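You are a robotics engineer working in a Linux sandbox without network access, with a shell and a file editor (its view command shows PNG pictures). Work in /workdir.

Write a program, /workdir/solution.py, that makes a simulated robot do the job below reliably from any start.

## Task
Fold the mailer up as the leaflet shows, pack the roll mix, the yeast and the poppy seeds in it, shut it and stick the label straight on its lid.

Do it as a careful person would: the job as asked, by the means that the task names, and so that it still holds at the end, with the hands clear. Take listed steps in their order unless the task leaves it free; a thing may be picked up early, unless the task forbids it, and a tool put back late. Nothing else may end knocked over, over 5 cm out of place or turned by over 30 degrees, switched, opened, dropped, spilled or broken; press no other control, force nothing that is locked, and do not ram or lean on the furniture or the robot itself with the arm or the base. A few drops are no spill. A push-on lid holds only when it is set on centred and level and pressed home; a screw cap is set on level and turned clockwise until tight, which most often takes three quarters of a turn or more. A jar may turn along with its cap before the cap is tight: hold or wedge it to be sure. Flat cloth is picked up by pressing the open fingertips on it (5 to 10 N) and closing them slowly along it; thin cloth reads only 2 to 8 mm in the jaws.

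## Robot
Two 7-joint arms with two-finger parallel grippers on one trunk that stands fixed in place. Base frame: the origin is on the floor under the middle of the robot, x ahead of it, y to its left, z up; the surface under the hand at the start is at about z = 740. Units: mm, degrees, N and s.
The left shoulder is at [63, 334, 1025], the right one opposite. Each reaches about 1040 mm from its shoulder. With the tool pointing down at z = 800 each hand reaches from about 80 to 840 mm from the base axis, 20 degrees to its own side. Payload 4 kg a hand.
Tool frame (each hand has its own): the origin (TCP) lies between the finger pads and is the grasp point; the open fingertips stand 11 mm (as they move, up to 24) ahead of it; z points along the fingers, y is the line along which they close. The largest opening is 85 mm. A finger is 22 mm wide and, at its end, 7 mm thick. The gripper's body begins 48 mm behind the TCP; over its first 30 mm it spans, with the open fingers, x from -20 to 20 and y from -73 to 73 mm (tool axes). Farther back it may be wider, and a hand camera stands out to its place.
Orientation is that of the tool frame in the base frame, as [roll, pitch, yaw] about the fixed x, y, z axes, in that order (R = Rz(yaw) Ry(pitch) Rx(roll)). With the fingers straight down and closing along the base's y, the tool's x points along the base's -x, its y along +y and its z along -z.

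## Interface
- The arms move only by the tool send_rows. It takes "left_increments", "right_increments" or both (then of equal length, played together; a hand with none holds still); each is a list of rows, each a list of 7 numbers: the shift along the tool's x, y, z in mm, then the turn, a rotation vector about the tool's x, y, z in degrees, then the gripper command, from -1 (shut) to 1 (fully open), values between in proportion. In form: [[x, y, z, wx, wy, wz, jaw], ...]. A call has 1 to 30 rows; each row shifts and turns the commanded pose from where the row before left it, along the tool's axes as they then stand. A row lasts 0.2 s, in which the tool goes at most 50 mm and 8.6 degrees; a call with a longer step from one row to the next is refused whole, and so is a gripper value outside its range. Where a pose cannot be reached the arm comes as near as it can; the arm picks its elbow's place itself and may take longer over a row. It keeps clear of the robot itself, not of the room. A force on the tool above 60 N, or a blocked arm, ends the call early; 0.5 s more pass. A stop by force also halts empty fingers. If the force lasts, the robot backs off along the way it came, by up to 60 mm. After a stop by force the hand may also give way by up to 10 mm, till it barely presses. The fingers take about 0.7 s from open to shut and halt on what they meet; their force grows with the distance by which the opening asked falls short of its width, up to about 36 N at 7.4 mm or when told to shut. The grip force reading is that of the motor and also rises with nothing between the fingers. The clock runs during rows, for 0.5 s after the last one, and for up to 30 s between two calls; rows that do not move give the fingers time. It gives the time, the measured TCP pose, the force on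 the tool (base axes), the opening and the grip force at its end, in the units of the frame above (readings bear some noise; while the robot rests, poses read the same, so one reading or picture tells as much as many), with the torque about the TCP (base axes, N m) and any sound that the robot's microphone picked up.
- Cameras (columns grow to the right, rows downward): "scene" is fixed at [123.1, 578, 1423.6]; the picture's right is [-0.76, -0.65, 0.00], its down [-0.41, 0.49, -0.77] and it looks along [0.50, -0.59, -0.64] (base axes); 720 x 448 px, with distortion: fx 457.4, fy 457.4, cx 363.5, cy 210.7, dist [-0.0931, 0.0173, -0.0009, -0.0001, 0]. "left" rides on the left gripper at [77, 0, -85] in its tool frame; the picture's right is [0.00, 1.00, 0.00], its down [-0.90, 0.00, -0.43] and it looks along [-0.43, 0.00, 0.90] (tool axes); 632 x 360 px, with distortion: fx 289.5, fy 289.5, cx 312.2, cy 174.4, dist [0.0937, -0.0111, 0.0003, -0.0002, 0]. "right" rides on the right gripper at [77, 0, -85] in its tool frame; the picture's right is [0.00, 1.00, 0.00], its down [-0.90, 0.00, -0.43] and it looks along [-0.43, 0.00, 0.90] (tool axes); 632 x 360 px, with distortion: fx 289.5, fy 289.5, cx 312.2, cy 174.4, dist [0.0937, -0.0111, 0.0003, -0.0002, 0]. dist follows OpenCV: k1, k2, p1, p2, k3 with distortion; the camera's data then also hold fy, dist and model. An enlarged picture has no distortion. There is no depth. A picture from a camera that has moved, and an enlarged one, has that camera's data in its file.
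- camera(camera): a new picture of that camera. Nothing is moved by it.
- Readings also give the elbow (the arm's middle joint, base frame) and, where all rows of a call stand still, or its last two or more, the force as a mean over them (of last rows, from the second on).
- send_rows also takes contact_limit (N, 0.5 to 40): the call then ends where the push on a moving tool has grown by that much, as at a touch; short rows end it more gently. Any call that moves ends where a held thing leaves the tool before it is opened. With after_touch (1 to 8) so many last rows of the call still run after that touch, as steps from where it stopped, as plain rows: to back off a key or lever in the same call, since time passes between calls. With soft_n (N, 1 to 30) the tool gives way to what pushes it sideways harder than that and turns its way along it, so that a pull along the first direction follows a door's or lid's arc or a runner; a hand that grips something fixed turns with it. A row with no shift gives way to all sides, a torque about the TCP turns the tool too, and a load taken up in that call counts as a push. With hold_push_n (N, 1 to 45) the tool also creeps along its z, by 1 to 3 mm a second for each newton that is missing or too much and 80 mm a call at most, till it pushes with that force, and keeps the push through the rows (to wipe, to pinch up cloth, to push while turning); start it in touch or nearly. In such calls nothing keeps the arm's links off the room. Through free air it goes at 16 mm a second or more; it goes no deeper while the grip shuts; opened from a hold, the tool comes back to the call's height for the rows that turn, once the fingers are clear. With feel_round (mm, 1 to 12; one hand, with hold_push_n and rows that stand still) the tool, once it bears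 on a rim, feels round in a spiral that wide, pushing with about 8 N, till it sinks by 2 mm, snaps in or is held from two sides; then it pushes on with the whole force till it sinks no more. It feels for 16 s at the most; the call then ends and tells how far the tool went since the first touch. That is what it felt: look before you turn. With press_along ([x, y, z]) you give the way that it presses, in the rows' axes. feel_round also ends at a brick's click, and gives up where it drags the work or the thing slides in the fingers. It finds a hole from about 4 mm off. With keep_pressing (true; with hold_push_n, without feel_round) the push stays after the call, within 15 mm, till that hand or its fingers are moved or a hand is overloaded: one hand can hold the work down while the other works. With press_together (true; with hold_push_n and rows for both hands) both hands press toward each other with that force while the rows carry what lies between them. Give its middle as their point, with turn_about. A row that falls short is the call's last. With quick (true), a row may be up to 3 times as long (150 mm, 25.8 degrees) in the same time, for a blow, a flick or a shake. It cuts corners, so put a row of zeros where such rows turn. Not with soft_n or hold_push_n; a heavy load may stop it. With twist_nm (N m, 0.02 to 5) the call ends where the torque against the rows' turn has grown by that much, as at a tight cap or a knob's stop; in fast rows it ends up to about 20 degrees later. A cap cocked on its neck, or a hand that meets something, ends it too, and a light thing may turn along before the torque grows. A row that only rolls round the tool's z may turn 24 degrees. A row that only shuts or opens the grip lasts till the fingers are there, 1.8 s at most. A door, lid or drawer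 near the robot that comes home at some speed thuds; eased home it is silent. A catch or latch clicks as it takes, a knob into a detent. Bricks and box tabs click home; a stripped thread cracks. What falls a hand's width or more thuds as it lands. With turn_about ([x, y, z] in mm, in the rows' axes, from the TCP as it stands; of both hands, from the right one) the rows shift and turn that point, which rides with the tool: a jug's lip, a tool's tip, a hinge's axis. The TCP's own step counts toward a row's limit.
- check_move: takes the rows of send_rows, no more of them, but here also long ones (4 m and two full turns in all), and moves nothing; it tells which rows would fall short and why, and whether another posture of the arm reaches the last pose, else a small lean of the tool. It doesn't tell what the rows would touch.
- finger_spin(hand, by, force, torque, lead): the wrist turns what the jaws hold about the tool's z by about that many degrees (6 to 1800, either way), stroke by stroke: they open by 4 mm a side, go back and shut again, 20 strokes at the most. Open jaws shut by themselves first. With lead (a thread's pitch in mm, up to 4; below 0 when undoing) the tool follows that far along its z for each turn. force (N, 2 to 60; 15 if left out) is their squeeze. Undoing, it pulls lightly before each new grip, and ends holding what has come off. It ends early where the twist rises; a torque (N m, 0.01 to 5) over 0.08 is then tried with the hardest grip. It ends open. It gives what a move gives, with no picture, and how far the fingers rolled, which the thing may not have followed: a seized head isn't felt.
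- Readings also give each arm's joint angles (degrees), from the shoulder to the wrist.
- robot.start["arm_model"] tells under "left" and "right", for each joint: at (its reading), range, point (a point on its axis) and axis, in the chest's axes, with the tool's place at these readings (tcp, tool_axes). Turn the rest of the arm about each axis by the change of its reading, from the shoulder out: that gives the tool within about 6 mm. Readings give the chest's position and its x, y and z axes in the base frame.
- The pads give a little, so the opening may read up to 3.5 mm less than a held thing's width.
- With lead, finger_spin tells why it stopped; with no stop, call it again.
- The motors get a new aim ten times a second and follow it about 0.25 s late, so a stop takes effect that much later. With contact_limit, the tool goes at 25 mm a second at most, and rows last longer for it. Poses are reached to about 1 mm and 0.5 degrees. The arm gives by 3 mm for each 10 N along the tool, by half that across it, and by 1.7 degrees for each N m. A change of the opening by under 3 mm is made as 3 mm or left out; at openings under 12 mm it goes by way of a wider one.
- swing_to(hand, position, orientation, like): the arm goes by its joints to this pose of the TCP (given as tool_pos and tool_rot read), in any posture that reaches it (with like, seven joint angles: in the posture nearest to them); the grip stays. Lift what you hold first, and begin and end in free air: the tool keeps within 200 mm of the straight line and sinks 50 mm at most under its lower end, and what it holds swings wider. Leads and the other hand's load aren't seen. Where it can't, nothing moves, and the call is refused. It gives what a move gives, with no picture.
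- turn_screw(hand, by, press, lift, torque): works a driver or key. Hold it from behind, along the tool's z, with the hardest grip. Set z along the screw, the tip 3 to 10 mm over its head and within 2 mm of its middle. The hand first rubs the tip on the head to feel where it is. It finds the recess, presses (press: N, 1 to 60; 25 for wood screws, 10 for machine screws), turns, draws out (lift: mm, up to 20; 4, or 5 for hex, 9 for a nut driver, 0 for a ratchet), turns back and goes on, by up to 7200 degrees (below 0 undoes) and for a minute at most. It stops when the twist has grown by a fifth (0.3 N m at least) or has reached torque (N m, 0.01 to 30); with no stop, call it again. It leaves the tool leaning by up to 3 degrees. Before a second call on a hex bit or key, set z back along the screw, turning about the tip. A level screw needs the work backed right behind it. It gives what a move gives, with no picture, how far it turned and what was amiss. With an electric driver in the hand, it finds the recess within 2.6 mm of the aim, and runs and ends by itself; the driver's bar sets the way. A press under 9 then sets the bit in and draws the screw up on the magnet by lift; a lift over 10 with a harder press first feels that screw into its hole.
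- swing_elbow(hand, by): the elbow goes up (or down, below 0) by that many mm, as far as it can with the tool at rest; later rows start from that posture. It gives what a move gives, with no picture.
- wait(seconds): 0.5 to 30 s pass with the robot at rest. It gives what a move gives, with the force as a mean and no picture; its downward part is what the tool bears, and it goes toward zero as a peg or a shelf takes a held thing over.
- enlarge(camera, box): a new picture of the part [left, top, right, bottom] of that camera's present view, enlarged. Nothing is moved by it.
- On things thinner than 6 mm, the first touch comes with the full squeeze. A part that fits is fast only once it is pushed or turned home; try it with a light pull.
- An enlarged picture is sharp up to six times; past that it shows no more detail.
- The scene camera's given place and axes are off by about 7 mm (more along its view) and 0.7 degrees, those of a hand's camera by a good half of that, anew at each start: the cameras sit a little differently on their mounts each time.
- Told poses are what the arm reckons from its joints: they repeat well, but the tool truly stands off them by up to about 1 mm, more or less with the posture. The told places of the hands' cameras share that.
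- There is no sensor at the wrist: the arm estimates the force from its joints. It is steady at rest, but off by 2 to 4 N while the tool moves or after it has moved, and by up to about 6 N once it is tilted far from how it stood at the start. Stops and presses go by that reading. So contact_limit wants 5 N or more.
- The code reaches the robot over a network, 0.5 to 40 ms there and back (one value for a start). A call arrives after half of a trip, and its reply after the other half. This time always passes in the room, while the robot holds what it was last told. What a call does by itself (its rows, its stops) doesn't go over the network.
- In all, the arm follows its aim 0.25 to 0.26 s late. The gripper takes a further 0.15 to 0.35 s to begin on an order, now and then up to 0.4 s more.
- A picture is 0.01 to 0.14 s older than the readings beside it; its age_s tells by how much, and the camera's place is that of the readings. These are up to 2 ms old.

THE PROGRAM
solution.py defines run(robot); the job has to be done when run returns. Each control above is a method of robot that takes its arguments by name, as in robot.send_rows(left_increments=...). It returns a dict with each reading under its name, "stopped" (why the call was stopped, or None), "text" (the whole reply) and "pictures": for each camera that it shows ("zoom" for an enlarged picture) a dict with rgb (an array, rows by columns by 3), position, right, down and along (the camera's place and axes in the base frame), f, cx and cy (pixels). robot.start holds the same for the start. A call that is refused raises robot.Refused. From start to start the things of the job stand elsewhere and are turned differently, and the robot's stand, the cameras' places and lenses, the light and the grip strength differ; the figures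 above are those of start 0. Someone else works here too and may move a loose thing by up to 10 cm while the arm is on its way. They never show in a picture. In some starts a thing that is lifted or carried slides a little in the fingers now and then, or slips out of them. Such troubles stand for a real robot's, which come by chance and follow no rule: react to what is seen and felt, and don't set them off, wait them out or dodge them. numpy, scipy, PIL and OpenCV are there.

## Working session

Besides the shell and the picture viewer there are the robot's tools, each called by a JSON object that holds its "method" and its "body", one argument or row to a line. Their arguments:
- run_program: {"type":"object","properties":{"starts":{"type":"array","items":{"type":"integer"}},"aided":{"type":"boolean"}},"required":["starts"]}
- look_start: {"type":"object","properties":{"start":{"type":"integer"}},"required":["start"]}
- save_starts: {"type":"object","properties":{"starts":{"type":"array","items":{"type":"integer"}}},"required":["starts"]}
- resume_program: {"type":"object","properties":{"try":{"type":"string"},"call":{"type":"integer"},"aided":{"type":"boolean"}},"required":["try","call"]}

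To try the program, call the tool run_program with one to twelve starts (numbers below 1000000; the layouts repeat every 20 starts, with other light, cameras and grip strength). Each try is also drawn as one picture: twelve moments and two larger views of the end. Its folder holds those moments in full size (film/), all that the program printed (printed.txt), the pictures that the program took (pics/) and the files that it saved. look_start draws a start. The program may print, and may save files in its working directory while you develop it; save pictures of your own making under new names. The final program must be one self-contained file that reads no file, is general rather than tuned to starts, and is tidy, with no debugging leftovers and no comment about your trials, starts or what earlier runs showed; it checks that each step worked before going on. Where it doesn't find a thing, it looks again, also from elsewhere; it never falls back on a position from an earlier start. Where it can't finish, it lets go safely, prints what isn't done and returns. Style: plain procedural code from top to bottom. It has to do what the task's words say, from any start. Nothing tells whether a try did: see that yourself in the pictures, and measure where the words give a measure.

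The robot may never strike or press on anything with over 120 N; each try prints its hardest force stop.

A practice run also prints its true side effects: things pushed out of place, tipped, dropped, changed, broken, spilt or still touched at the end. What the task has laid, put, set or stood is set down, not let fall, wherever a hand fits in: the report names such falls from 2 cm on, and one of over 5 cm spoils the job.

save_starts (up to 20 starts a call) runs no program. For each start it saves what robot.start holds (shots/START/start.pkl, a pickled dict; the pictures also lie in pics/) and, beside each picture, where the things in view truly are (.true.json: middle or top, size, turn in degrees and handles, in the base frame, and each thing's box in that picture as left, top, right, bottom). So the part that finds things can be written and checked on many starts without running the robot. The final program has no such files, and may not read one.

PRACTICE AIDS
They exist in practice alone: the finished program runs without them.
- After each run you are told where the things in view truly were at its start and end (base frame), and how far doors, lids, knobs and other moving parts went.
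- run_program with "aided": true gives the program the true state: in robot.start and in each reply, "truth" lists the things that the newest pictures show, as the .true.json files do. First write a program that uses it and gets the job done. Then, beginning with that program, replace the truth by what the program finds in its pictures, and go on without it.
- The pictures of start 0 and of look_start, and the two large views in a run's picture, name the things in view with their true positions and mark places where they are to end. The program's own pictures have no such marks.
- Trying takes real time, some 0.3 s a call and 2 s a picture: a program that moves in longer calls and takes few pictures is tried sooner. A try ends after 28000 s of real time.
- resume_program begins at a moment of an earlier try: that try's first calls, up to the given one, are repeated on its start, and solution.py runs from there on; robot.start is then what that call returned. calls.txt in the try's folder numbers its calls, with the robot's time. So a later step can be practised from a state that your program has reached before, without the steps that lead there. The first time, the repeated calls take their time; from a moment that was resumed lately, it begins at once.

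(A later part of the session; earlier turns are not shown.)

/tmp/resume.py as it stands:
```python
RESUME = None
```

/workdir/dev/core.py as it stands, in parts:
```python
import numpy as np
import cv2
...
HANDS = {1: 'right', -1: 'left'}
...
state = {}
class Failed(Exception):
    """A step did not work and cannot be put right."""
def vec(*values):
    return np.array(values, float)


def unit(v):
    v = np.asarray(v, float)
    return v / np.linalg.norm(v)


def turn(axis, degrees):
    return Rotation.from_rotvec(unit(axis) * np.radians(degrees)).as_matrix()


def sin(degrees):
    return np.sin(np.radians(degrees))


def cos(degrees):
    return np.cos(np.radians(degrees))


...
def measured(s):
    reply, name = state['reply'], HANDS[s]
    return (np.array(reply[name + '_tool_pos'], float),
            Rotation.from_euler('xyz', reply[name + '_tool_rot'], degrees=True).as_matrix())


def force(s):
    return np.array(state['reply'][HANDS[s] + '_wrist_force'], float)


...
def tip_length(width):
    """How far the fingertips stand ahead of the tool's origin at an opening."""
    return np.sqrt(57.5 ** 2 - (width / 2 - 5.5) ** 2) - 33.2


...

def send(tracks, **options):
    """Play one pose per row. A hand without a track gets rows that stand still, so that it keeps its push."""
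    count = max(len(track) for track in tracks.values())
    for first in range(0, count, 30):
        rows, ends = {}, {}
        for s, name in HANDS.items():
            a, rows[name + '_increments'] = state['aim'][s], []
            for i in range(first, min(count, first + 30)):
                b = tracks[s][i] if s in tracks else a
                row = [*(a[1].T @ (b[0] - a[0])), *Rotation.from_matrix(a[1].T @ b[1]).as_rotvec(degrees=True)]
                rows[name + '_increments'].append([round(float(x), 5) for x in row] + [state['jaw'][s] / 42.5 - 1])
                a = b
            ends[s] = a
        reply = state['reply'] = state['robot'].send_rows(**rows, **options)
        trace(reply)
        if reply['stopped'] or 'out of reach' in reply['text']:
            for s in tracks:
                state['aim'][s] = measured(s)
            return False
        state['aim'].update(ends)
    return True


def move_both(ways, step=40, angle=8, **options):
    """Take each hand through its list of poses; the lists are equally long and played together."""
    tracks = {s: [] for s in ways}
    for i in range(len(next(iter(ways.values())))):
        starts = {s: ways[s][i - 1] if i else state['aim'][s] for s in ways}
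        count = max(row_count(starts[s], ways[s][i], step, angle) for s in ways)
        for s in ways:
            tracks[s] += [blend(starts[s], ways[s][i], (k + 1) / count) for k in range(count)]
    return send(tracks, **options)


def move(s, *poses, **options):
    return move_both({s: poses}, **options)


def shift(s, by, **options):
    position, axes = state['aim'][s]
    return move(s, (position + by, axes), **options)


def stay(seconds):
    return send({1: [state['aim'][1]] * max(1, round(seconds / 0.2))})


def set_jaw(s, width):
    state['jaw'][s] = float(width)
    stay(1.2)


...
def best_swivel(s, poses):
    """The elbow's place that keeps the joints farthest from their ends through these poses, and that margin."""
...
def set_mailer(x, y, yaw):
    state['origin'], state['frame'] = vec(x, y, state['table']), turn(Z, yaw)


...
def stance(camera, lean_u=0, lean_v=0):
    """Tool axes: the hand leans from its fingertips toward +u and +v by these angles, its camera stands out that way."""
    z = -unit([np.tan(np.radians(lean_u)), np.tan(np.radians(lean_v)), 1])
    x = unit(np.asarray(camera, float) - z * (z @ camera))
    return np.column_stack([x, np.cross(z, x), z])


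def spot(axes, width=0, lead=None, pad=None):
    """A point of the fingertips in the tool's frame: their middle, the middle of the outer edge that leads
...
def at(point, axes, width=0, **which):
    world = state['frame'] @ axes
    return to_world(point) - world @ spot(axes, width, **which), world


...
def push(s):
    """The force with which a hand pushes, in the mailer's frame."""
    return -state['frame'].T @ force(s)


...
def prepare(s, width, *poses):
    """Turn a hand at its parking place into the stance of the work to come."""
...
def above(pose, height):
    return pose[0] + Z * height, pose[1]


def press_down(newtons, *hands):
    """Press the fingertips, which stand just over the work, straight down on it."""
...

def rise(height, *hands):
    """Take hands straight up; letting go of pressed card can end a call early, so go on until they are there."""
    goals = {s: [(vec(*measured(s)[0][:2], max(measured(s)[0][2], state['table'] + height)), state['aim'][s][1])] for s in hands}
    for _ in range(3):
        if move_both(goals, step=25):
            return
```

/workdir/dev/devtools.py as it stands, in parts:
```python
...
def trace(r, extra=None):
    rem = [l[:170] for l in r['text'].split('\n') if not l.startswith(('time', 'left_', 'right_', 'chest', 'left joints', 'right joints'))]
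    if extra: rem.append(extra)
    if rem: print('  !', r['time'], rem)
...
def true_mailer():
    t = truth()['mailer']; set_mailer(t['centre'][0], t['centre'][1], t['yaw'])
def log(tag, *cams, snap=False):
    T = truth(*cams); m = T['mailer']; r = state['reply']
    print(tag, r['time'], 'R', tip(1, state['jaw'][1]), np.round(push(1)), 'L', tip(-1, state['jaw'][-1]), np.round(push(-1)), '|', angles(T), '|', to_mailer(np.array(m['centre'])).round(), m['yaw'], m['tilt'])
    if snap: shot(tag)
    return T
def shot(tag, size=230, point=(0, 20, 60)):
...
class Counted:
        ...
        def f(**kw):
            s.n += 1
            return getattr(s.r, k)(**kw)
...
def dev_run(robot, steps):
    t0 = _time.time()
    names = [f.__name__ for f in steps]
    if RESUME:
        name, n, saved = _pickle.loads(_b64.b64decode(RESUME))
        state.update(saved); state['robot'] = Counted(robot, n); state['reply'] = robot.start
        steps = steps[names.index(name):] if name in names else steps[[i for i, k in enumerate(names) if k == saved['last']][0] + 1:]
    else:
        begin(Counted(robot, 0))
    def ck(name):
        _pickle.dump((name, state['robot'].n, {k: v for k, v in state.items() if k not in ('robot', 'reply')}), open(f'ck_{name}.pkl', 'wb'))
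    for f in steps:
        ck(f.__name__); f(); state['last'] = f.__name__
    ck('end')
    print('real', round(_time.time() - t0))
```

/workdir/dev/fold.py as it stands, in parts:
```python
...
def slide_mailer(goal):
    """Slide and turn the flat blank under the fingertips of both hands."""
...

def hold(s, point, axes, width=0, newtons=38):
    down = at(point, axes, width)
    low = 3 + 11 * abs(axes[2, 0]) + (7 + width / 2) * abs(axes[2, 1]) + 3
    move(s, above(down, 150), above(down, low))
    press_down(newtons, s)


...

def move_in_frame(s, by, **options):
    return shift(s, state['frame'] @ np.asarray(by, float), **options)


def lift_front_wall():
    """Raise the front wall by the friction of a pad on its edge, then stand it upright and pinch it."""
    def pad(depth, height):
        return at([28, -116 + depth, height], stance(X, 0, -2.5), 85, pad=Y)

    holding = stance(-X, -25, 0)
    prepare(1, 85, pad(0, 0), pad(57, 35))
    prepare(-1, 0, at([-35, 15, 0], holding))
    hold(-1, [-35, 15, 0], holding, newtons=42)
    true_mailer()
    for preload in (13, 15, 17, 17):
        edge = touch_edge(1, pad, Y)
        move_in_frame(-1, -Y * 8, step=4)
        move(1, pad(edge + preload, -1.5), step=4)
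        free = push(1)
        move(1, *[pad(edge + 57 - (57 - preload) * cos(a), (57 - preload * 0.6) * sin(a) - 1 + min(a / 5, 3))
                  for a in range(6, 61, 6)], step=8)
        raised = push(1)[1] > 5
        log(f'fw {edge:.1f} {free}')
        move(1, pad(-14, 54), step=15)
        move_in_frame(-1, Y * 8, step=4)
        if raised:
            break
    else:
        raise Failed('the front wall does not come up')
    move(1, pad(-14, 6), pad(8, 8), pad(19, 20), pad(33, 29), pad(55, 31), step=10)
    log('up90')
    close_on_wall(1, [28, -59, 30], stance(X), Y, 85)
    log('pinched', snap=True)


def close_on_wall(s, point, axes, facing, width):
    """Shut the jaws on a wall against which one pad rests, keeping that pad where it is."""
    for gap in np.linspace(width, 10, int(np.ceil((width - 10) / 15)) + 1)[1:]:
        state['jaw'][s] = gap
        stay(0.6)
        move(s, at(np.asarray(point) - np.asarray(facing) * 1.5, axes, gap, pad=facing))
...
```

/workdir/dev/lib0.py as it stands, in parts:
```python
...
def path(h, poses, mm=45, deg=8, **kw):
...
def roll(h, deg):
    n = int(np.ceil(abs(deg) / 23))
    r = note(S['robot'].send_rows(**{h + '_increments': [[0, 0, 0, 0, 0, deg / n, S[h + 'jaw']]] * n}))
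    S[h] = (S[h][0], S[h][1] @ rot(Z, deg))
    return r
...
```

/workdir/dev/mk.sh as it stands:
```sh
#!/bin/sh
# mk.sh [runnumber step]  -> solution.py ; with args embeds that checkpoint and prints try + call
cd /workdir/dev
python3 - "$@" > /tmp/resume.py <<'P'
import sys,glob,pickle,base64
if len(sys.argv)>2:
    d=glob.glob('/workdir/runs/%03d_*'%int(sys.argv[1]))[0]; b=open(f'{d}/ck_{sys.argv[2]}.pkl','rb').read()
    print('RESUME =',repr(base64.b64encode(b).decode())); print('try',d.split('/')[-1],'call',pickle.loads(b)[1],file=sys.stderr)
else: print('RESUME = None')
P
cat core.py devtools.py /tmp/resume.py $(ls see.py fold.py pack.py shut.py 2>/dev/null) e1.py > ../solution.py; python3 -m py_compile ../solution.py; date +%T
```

```bash
cd /workdir; cat > dev/model.py <<'E'
# offline collision / reach checks
import sys; sys.path.insert(0,'/workdir/dev')
exec(open('/workdir/dev/core.py').read())
np.set_printoptions(suppress=True, linewidth=200, precision=1)
def mirror(p): return [(-u,v) for u,v in p]
PAN={'base':(None,None,None,[(-98,-59),(98,-59),(98,59),(-98,59)]),
 'FW':('base',(0,-59),-X,[(-95,-59),(95,-59),(95,-116),(-95,-116)]),
 'BW':('base',(0,59),X,[(-95,59),(95,59),(95,117),(-95,117)]),
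 'L':('BW',(0,117),X,[(-87,117),(87,117),(87,231.7),(-87,231.7)]),
 'TF':('L',(0,231.7),X,[(-82,231.7),(82,231.7),(82,268),(70,283),(-70,283),(-82,268)])}
for s,n in((1,'R'),(-1,'L')):
    m=(lambda p:p) if s>0 else mirror
    PAN[n+'FE']=('FW',(95*s,0),-Y*s,m([(95,-62),(149.5,-62),(149.5,-100),(124,-113.5),(95,-115)]))
    PAN[n+'BE']=('BW',(95*s,0),-Y*s,m([(95,62),(149.5,62),(149.5,100),(124,113.5),(95,115)]))
    PAN[n+'LW']=('L',(87*s,0),-Y*s,m([(87,121),(103,128),(118,141),(129,155),(135,169),(135,208),(87,225)]))
    PAN[n+'OW']=('base',(98*s,0),-Y*s,m([(98,-60),(156.4,-60),(156.4,60),(98,60)]))
    PAN[n+'WT']=(n+'OW',(156.4*s,0),-Y*s,m([(156.4,-56),(163.2,-56),(163.2,56),(156.4,56)]))
    PAN[n+'IW']=(n+'WT',(163.2*s,0),-Y*s,m([(163.2,-56),(218.3,-53),(218.3,53),(163.2,56)]))
def frames(A):
    F={}
    for n,(par,h,ax,poly) in PAN.items():
        if par is None: F[n]=(np.eye(3),vec(0,0,1.5)); continue
        R,t=F[par]; r=turn(ax,A.get(n,0)); h=vec(*h,0); F[n]=(R@r,t+R@(h-r@h))
    return F
def box(x0,x1,y0,y1,z0,z1,d=4):
    g=np.stack(np.meshgrid(*[np.linspace(a,b,max(2,int((b-a)/d)+1)) for a,b in((x0,x1),(y0,y1),(z0,z1))]),-1).reshape(-1,3)
    return g[(np.isclose(g,[x0,y0,z0])|np.isclose(g,[x1,y1,z1])).any(1)]
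def cyl(r,z0,z1): 
    a=np.linspace(0,6.28,40); return np.array([(r*np.cos(t),r*np.sin(t),z) for z in np.arange(z0,z1+1,6) for t in a])
def hand(w):
    t=tip_length(w); h=w/2; P={}
    P['finger']=np.vstack([box(-11,11,h,h+7,t-6,t,2),box(-11,11,h,h+12.5,t-39,t-6,3)]); 
    k=[]
    for z in np.arange(t-44,-83,-4):
        y=np.interp(z,[-82,-62,t-44],[45+w*.2,60+13*w/85,h+28]); k.append(box(-19,19,0 if z<-48 else max(0,h-5),y,z,z+.1))
    P['knuckle']=np.vstack(k)
    for n in('finger','knuckle'): P[n]=np.vstack([P[n],P[n]*[1,-1,1]])
    P['body']=np.vstack([box(-30,30,-37,37,-100,-82),cyl(37,-132,-100),cyl(46,-330,-132)])
    P['cam']=box(37,97,-22,22,-113,-82); P['box']=box(-53,-32,-18,18,-118,-82); P['hump']=box(30,80,-48,48,-175,-132,6)
    return P
_H={}
def cloud(pose,w):
    if w not in _H: _H[w]=hand(w)
    return {n:(p@pose[1].T+pose[0]-state['origin'])@state['frame'] for n,p in _H[w].items()}
def polydist(q,poly):
    poly=np.array(poly,float); a=poly; b=np.roll(poly,-1,0); e=b-a
    t=np.clip(((q[:,None]-a)*e).sum(-1)/(e*e).sum(-1),0,1); d=np.linalg.norm(q[:,None]-a-t[...,None]*e,axis=-1).min(1)
    c=e[:,0]*(q[:,None,1]-a[:,1])-e[:,1]*(q[:,None,0]-a[:,0])
    return np.where((c>=0).all(1)|(c<=0).all(1),0,d)
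def clear(pose,w,A,skip=(),within=8):
    out=[]; F=frames(A)
    for part,p in cloud(pose,w).items():
        if p[:,2].min()<within and (part,'table') not in skip: out.append((round(p[:,2].min()),part,'table'))
        for n,(R,t) in F.items():
            if (part,n) in skip: continue
            q=(p-t)@R; q=q[abs(q[:,2])<within+2]
            if len(q):
                d=np.hypot(polydist(q[:,:2],PAN[n][3]),np.maximum(abs(q[:,2])-1.5,0)).min()
                if d<within: out.append((round(d),part,n))
    return ' '.join(f'{p}/{n}:{d}' for d,p,n in sorted(out))
def low(pose,w,z=80):
    p=np.vstack(list(cloud(pose,w).values())); p=p[p[:,2]<z]
    return (p[:,:2].min(0).round(),p[:,:2].max(0).round()) if len(p) else None
def apart(a,wa,b,wb):
    from scipy.spatial import cKDTree
    return round(cKDTree(np.vstack(list(cloud(a,wa).values()))).query(np.vstack(list(cloud(b,wb).values())))[0].min())
state['table']=740.; set_mailer(450,80,-90)
PLACES=[(400,-40),(400,160),(490,-40),(490,160),(440,60)]
def reach(s,make):
    out=[]
    for p in PLACES:
        set_mailer(*p,-90); sw,m=best_swivel(s,make()); out.append(f'{m:.0f}@{sw}')
    return ' '.join(out)
E
cat > /tmp/t.py <<'E'
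exec(open('/workdir/dev/model.py').read())
def ear(s,e,a,cam,lu,lv,z=24,r=38):
    ax=stance(cam,lu*s,lv)
    out=vec(s*cos(a),-e*sin(a),0); n=vec(s*sin(a),e*cos(a),0)
    x,y,zz=ax.T@n
    gap=1.5+11*abs(x)+8*abs(y)
    return at(vec(95*s,e*60,z)+out*r+n*gap,ax)
for name,cam,lu,lv in (('out',lambda a:X,30,lambda a:-a/5),('diag',lambda a:X+Y*.6,32,lambda a:-a/4.5),('out2',lambda a:X,38,lambda a:0),('out3',lambda a:X,38,lambda a:-a/9)):
    print(name,reach(1,lambda:[ear(1,1,a,cam(a),lu,lv(a)) for a in range(-10,141,15)]),'|',reach(-1,lambda:[ear(-1,1,a,cam(a)*[-1,1,1],lu,lv(a)) for a in range(-10,141,15)]))
    for a in (0,30,60,90,115,140):
        p=ear(1,1,a,cam(a),lu,lv(a))
        print('  ',a,clear(p,0,dict(FW=83,BW=83,RBE=a),[('finger','RBE')]),low(p,0)[1])
E
python3 /tmp/t.py
```

```text
out -180@20 19@-20 15@10 31@-10 13@0 | 5@0 -180@20 19@0 14@20 5@20
   0 box/RLW:5 [277. 119.]
   30  [278.  94.]
   60  [272.  67.]
   90  [253.  47.]
   115  [236.  39.]
   140 knuckle/RFE:7 [220.  40.]
diag -180@20 16@-20 13@10 21@-10 10@0 | 3@0 -180@20 17@0 13@20 3@20
   0  [274. 148.]
   30 knuckle/RLW:1 [275. 107.]
   60  [264.  68.]
   90  [246.  43.]
   115  [227.  36.]
   140 knuckle/RFE:4 [206.  41.]
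out2 21@20 30@20 39@20 46@20 31@20 | 23@20 25@20 40@20 42@20 29@20
   0  [294. 128.]
   30  [295. 111.]
   60  [286.  92.]
   90 knuckle/RLW:7 [266.  80.]
   115 knuckle/RLW:0 [251.  79.]
   140 knuckle/RLW:0 [235.  84.]
out3 10@20 22@10 26@20 37@20 20@20 | 12@20 13@20 28@20 29@20 17@20
   0  [294. 128.]
   30  [295. 105.]
   60  [286.  80.]
   90  [266.  63.]
   115  [250.  58.]
   140 knuckle/RLW:4 [233.  60.]
```

```bash
cd /workdir; python3 - <<'E'
s=open('dev/core.py').read()
old=s[s.index("def send("):s.index("def move_both")]
new='''def send(tracks, carrying=False, **options):
    """Play one pose per row. A hand without a track gets rows that stand still, so that it keeps its push.

    Returns False if a touch that was asked for ended the move or if a carried thing was lost."""
    count = max(len(track) for track in tracks.values())
    tracks = {s: tracks.get(s, [state['aim'][s]] * count) for s in HANDS}
    first = 0
    while first < count:
        rows, last = {}, min(count, first + 30)
        for s, name in HANDS.items():
            rows[name + '_increments'] = [
                [*(a[1].T @ (b[0] - a[0])).round(5).tolist(),
                 *Rotation.from_matrix(a[1].T @ b[1]).as_rotvec(degrees=True).round(5).tolist(), state['jaw'][s] / 42.5 - 1]
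                for a, b in zip([state['aim'][s]] + tracks[s][first:last], tracks[s][first:last])]
        reply = state['reply'] = state['robot'].send_rows(**rows, **options)
        trace(reply)
        why = reply['stopped'] or ('out of reach' if 'out of reach' in reply['text'] else None)
        if why is None:
            state['aim'].update({s: tracks[s][last - 1] for s in HANDS})
            first = last
            continue
        for s in HANDS:
            if np.linalg.norm(force(s)) < 15 or 'limit' in why:
                state['aim'][s] = measured(s)
        if 'as much as was asked' in why or ('left the tool' in why and carrying):
            return False
        if 'left the tool' not in why:
            raise Failed('an arm was stopped: ' + why)
        first = min(count - 1, first + int(re.search(r'row (\\d+)', why).group(1)) - 1)
        move_both({s: [tracks[s][first]] for s in HANDS}, step=20)
        first += 1
    return True


'''
s=s.replace(old,new).replace("import numpy as np","import re\n\nimport numpy as np",1)
old=s[s.index("def rise("):]
new='''def rise(height, *hands):
    """Take hands straight up until their fingertips are this far over the table."""
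    ways = {}
    for s in hands:
        position, axes = measured(s)[0], state['aim'][s][1]
        lacking = state['table'] + height - (position + axes @ spot(axes, state['jaw'][s]))[2]
        ways[s] = [(position + Z * min(5, max(lacking, 0)), axes), (position + Z * max(lacking, 0), axes)]
    move_both(ways, step=30)
'''
s=s.replace(old,new)
open('dev/core.py','w').write(s)
s=open('dev/fold.py').read()
s=s[:s.index("def hold(")]+'''def move_in_frame(s, by, **options):
    return shift(s, state['frame'] @ np.asarray(by, float), **options)


def hold(s, point, axes, width=0, newtons=40):
    """Hold the card down with the fingertips of one hand."""
    down = at(point, axes, width)
    low = 6 + 11 * abs(axes[2, 0]) + (7 + width / 2) * abs(axes[2, 1])
    state['jaw'][s] = width
    move(s, above(down, 140), above(down, low))
    press_down(newtons, s)


def lift_flap(s, hinge, inward, camera, length, preloads):
    """Raise a flat flap by the friction of a pad on its edge, while the other hand holds the blank, and pinch it upright."""
    hinge, inward = np.asarray(hinge, float), np.asarray(inward, float)

    def pad(out, height):
        return at(hinge - inward * out + Z * height, stance(camera, *(-2.5 * inward[:2])), 85, pad=inward)

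    state['jaw'][s] = 85
    for preload in preloads:
        move(s, pad(length + 10, 90), pad(length + 10, 15))
        move(s, pad(length + 8, -1.5), step=8)
        move(s, pad(length - 4, -1.5), step=4)
        short = (state['aim'][s][0] - measured(s)[0]) @ state['frame'] @ inward - 4
        move_in_frame(-s, -inward * preload * 0.6, step=4)
        move(s, pad(length + short - preload, -1.5), step=4)
        free = push(s)
        move(s, *[pad(short + (length - preload) * cos(a), (length - preload * 0.6) * sin(a) - 1 + min(a / 5, 3))
                  for a in range(6, 67, 6)], step=8)
        raised = push(s) @ unit(inward - Z) > 4
        log(f'flap {short:.1f} {free}')
        move(s, pad(length + 14, 56), step=15)
        move_in_frame(-s, inward * preload * 0.6, step=4)
        if raised:
            break
    else:
        raise Failed('a flap does not come up')
    log('released')
    move(s, pad(length + 14, 5), pad(length - 8, 6), pad(length - 19, 20), pad(length - 33, 29), pad(2, 31), step=10)
    log('up90')
    close_on_wall(s, hinge + Z * 30, stance(camera), inward, 85)
    log('pinched', snap=True)


def close_on_wall(s, point, axes, facing, width, thickness=3):
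    """Shut the jaws on a wall against which one pad rests, keeping that pad where it is."""
    for gap in np.linspace(width, thickness + 10, int(np.ceil((width - thickness - 10) / 15)) + 1)[1:]:
        state['jaw'][s] = gap
        stay(0.6)
        move(s, at(np.asarray(point) - np.asarray(facing) * thickness / 2, axes, gap, pad=facing))
    state['jaw'][s] = 0
    move(s, at(point, axes))
    stay(0.8)


def lift_front_wall():
    holding = stance(X, 25, 0)
    prepare(-1, 85, at([-28, -80, 0], stance(-X)))
    prepare(1, 0, at([35, 15, 0], holding))
    hold(1, [35, 15, 0], holding, newtons=42)
    true_mailer()
    lift_flap(-1, [-28, -59, 0], Y, -X, 57, (13, 15, 17, 17))


def break_back_crease():
    """With the back wall held flat, tip the base up by the pinched front wall."""
    def tipped(angle):
        lean = angle / 3
        return at([-28, 59 - 118 * cos(angle) + 30 * sin(lean), 118 * sin(angle) + 30 * cos(lean)], stance(-X, 0, lean))

    rise(100, 1)
    hold(1, [35, 100, 0], stance(X, 25, 0))
    move(-1, *[tipped(a) for a in range(6, 61, 6)], step=14)
    stay(8)
    move(-1, *[tipped(a) for a in range(54, 29, -6)], step=14)
    rise(150, 1)
    move(-1, *[tipped(a) for a in range(24, -1, -6)], step=14)
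    hold(1, [190, 0, 0], stance(X, 8, 0), 85)
    log('side held')


def crease_front_wall():
    def face(angle, r=44):
        return at([28, -59 - r * cos(angle) - 1.5 * sin(angle), 1.5 + r * sin(angle) - 1.5 * cos(angle)], stance(-X), lead=Y)

    set_jaw(-1, 30)
    rise(80, -1)
    true_mailer()
    state['jaw'][-1] = 0
    move(-1, at([28, -130, 80], stance(-X)), at([28, -130, 20], stance(-X)))
    move(-1, at([28, -105, 20], stance(-X), lead=Y), *[face(a) for a in (75, 90, 105, 120, 135, 146)], step=10)
    stay(10)
    log('over')
    move(-1, face(120), face(100), face(75), step=10)
    move_in_frame(-1, [0, -20, 0])
    rise(150, -1)


def crease_back_wall():
    axes = stance(Y, -45, 0)

    def behind(angle, u=-62):
        normal = vec(0, -sin(angle), cos(angle))
        x, y, z = axes.T @ normal
        gap = 1.5 + 11 * abs(x) + 7 * abs(y) + max(0, -z * 28)
        return at(vec(u, 59 + 188 * cos(angle), 1.5 + 188 * sin(angle)) - normal * gap, axes)

    prepare(-1, 0, behind(20, -110), behind(90), behind(147))
    move(-1, above(behind(20, -110), 120), behind(20, -110), behind(20))
    log('under')
    for a in (45, 75, 105, 135, 147):
        move(-1, *[behind(b) for b in np.linspace(a - 30, a, 5)[1:] if b > a - 12 or a < 140], step=25)
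        log(f'a{a}', snap=a > 140)
    stay(10)
    log('held')
    move(-1, *[behind(b) for b in range(140, 69, -10)], step=25)
    move(-1, behind(70, -170))
    log('free', snap=True)


def fold_ears(s):
    """Wipe the two ears of one side round their creases, well past square, since they spring back."""
    def wiper(end, angle, clear=0, height=30):
        axes = stance(X * s, 28 * s, -max(angle, 0) / 8 * (end > 0))
        along, outward = vec(s * cos(angle), -end * sin(angle), 0), vec(s * sin(angle), end * cos(angle), 0)
        x, y, _ = axes.T @ outward
        radius = 46 - min(max(angle, 0), 60) / 10
        return at(vec(95 * s, 60 * end, height) + along * radius + outward * (1.5 + 11 * abs(x) + 8 * abs(y) + clear), axes)

    prepare(s, 0, wiper(1, 0), wiper(1, 140), wiper(-1, 140))
    for end in (1, -1):
        first = wiper(end, 0, 24)
        aside = (first[0] + state['frame'] @ vec(25 * s, 0, 0), first[1])
        move(s, above(aside, 130), aside, first)
        for a in (30, 60, 90, 120, 140):
            move(s, *[wiper(end, b) for b in (a - 20, a - 10, a)[a == 140:]], step=10)
            if a in (30, 90, 140): log(f'ear{a}', HANDS[s], 'scene', snap=a > 130)
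        stay(6)
        move(s, *[wiper(end, a) for a in range(130, 49, -10)], step=14)
        move(s, wiper(end, 40, 10), (aside[0] + Z * 20, aside[1]), above(aside, 130))
        log('ear free', HANDS[s], 'scene')


def left_ears():
    true_mailer()
    fold_ears(-1)


def right_ears():
    hold(-1, [-45, 0, 0], stance(-X, -15, 0))
    rise(150, 1)
    true_mailer()
    fold_ears(1)
'''
open('dev/fold.py','w').write(s)
s=open('dev/devtools.py').read()
s=s.replace("'right joints'))]","'right joints', 'stops so far'))]")
s=s.replace("        ck(f.__name__); f(); state['last'] = f.__name__","""        ck(f.__name__)
        try: f()
        except Failed as e: print('FAILED in', f.__name__, e); shot('failed'); return
        state['last'] = f.__name__""")
open('dev/devtools.py','w').write(s)
E
cat > dev/e1.py <<'E'

def setup():
    true_mailer()
    slide_mailer(vec(410, 70, -88))
    true_mailer()
def run(robot): dev_run(robot, [setup, lift_front_wall, break_back_crease, crease_front_wall, crease_back_wall, left_ears, right_ears])
E
dev/mk.sh
```

```text
18:34:49
```

{"method": "run_program", "body": {
  "starts": [1],
  "aided": true
}}

```text
start 1: the program ran to its end; ended at 274 s after 184 calls; force stops 0; side effects: kit box is still touched; picture: runs/029_start1/film.png
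truly, at the start (base frame, mm): mailer middle [401.0, 103.0, 741.0], turned -104.0 degrees; roll mix middle [614.0, 396.0, 756.0], turned -65.0 degrees; mailer inside top [405.0, 102.0, 743.0], turned -104.0 degrees; yeast middle [407.0, 440.0, 750.0], turned -83.0 degrees; poppy seeds middle [559.0, 270.0, 750.0], turned 98.0 degrees; label middle [534.0, -235.0, 815.0], turned -78.0 degrees; mailer right back ear middle [456.0, -36.0, 741.0], turned to 0.0 degrees (shut 90.0, open 0.0); mailer right lid wing middle [546.0, -44.0, 741.0], turned to 0.0 degrees (shut 90.0, open 0.0); mailer right wall top middle [363.0, -53.0, 741.0], turned to 0.0 degrees (shut 90.0, open 0.0); mailer right outer wall middle [370.0, -21.0, 741.0], turned to -0.0 degrees (shut 90.0, open 0.0); mailer right inner wall middle [355.0, -84.0, 741.0], turned to 0.0 degrees (shut 90.0, open 0.0); label feeder middle [569.0, -227.0, 777.0], turned -78.0 degrees; mailer back wall middle [486.0, 82.0, 741.0], turned to -0.0 degrees (shut 90.0, open 0.0); mailer lid middle [570.0, 61.0, 741.0], turned to -0.0 degrees (shut 90.0, open 0.0); mailer right front ear middle [288.0, 6.0, 741.0], turned to -0.0 degrees (shut 90.0, open 0.0); mailer left inner wall middle [446.0, 289.0, 741.0], turned to 0.0 degrees (shut 90.0, open 0.0)
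truly, at the end (base frame, mm): mailer middle [415.0, 78.0, 741.0], turned -92.0 degrees; roll mix middle [614.0, 396.0, 756.0], turned -65.0 degrees; mailer inside top [419.0, 78.0, 743.0], turned -92.0 degrees; yeast middle [407.0, 440.0, 750.0], turned -83.0 degrees; poppy seeds middle [559.0, 270.0, 750.0], turned 98.0 degrees; label middle [534.0, -235.0, 815.0], turned -78.0 degrees; mailer left front ear middle [379.0, 179.0, 774.0], turned to 79.9 degrees (shut 90.0, open 0.0); mailer left back ear middle [462.0, 180.0, 775.0], turned to 72.0 degrees (shut 90.0, open 0.0); mailer front wall middle [351.0, 80.0, 770.0], turned to 78.6 degrees (shut 90.0, open 0.0); mailer left outer wall middle [419.0, 206.0, 742.0], turned to 0.3 degrees (shut 90.0, open 0.0); mailer back wall middle [483.0, 76.0, 769.0], turned to 72.5 degrees (shut 90.0, open 0.0); mailer left wall top middle [420.0, 238.0, 742.0], turned to 0.2 degrees (shut 90.0, open 0.0); mailer left inner wall middle [421.0, 270.0, 742.0], turned to 0.2 degrees (shut 90.0, open 0.0); mailer lid middle [509.0, 75.0, 851.0], turned to -0.6 degrees (shut 90.0, open 0.0); mailer left lid wing middle [512.0, 183.0, 853.0], turned to 4.7 degrees (shut 90.0, open 0.0); mailer right front ear middle [373.0, -20.0, 774.0], turned to 80.3 degrees (shut 90.0, open 0.0)
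truly, parts that move: mailer right back ear turns from 90 (shut) to 0 (open) degrees: 0 at the start, -4.2 to 123.2 on the way, 71.8 at the end; mailer right lid wing turns from 90 (shut) to 0 (open) degrees: 0 at the start, 0 to 55.1 on the way, 27.4 at the end; mailer right wall top turns from 90 (shut) to 0 (open) degrees: 0 at the start, -0.3 to 3.5 on the way, -0.2 at the end; mailer right outer wall turns from 90 (shut) to 0 (open) degrees: -0 at the start, -0.2 to 2.4 on the way, 0 at the end; mailer right inner wall turns from 90 (shut) to 0 (open) degrees: 0 at the start, 0 to 3.9 on the way, 0.2 at the end; mailer back wall turns from 90 (shut) to 0 (open) degrees: -0 at the start, -0 to 92.3 on the way, 72.5 at the end; mailer lid turns from 90 (shut) to 0 (open) degrees: -0 at the start, -1.4 to 13.6 on the way, -0.6 at the end; mailer right front ear turns from 90 (shut) to 0 (open) degrees: -0 at the start, -6.7 to 137.8 on the way, 80.3 at the end
5.] L [-62.2 -92.  113.9] [-1. -2. -4.] | FW=83 L=12 RBE=-4 | [-2. -0.  2.] -93.0 0
free 172.0 R [190.3  -2.2   3.2] [ -3.   0. -36.] L [-171.2  142.8  171. ] [-1. -3. -2.] | BW=80 FW=83 | [-2. -0.  2.] -93.0 0
  ! 180.0 ['swing -1 sw 20 margin 10']
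ear30 184.5 R [192.3  -2.1   3.2] [ -2.   0. -35.] L [-139.2   51.3   29.9] [-0. -4. -0.] | LBE=27 | [0. 0. 2.] -93.0 0
ear90 186.8 R [192.3  -2.1   3.2] [ -2.   0. -35.] L [-107.5   20.9   30.2] [ 3. -1. -2.] | LBE=87 | [0. 0. 4.] -93.0 1
ear140 188.9 R [193.4  -1.7   3.2] [ -1.   2. -34.] L [-71.2  23.5  30.5] [-1.  0. -0.] | BW=77 LBE=126 LLW=5 | [2. 5. 2.] -94.0 0
ear free 199.9 R [193.3  -1.8   3.2] [ -2.   2. -35.] L [-166.8   94.4  160.3] [-0. -1. -1.] | LBE=72 LLW=5 | [2. 5. 2.] -94.0 0
ear30 204.2 R [193.3  -1.8   3.2] [ -3.   2. -35.] L [-139.8  -49.6   29.6] [0. 1. 0.] | FW=88 LBE=72 LFE=21 | [2. 5. 2.] -94.0 0
ear90 206.4 R [193.3  -1.8   3.1] [ -3.   2. -35.] L [-106.9  -19.6   29.2] [ 1.  1. -1.] | FW=89 LBE=72 LFE=87 | [2. 5. 2.] -94.0 0
ear140 208.7 R [193.3  -1.8   3.1] [ -3.   2. -35.] L [-74.  -23.3  30.3] [ 1. -2. -0.] | FW=81 LBE=72 LFE=137 | [2. 5. 2.] -94.0 0
ear free 219.4 R [193.3  -1.8   3.1] [ -3.   2. -36.] L [-166.6  -94.2  159.2] [-1. -0.  0.] | BW=73 FW=79 LFE=80 | [2. 5. 2.] -94.0 0
ear30 235.8 R [138.4  50.4  29.3] [-1. -3.  2.] L [-47.6  -6.    4.7] [ -0.   2. -38.] | BW=91 FW=79 LBE=72 LFE=80 RBE=27 | [0. 0. 1.] -94.0 0
ear90 239.0 R [109.8  22.5  29.7] [-9. -1.  2.] L [-48.1  -5.3   4.6] [  2.   2. -38.] | BW=92 FW=79 LBE=72 LFE=80 RBE=84 RLW=2 | [-1.  1.  2.] -93.0 0
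ear140 241.2 R [71.6 23.9 30.1] [-1.  2.  1.] L [-49.7  -4.    4.7] [  3.   0. -37.] | BW=74 FW=79 LBE=72 LFE=80 RBE=123 RLW=27 | [-2.  4.  1.] -92.0 0
ear free 252.7 R [165.3  94.5 159.1] [-1. -0.  2.] L [-49.6  -3.9   4.7] [  3.   1. -38.] | BW=72 FW=79 LBE=72 LFE=80 LLW=5 RLW=27 | [-2.  4.  1.] -92.0 0
ear30 258.2 R [139.2 -50.3  29.3] [-1.  0.  3.] L [-49.6  -3.9   4.7] [  3.   1. -38.] | BW=72 FW=88 LBE=72 LFE=80 RFE=19 | [-2.  4.  1.] -92.0 0
ear90 260.4 R [106.9 -19.3  29.6] [-1.  1.  2.] L [-49.6  -3.9   4.7] [  3.   1. -38.] | BW=72 FW=90 LBE=72 LFE=80 RBE=72 RFE=86 | [-2.  4.  1.] -92.0 0
ear140 262.5 R [ 73.6 -23.1  29.4] [-1. -0.  0.] L [-49.5  -3.9   4.7] [  3.   1. -38.] | BW=72 FW=82 LBE=72 LFE=80 RBE=72 RFE=138 | [-2.  4.  1.] -92.0 0
ear free 274.1 R [166.  -93.2 159.5] [-1.  1.  3.] L [-49.5  -3.9   4.7] [  3.   1. -38.] | BW=72 FW=79 LBE=72 LFE=80 LLW=5 RFE=80 | [-2.  4.  1.] -92.0 0
real 471
```

```bash
cd /workdir; ls; ls dev
```

```text
__pycache__
dev
pics
runs
shots
solution.py
start0
core.py
devtools.py
e1.py
fold.py
geo.py
grip.py
lib0.py
mk.sh
model.py
mont.py
top.py
```

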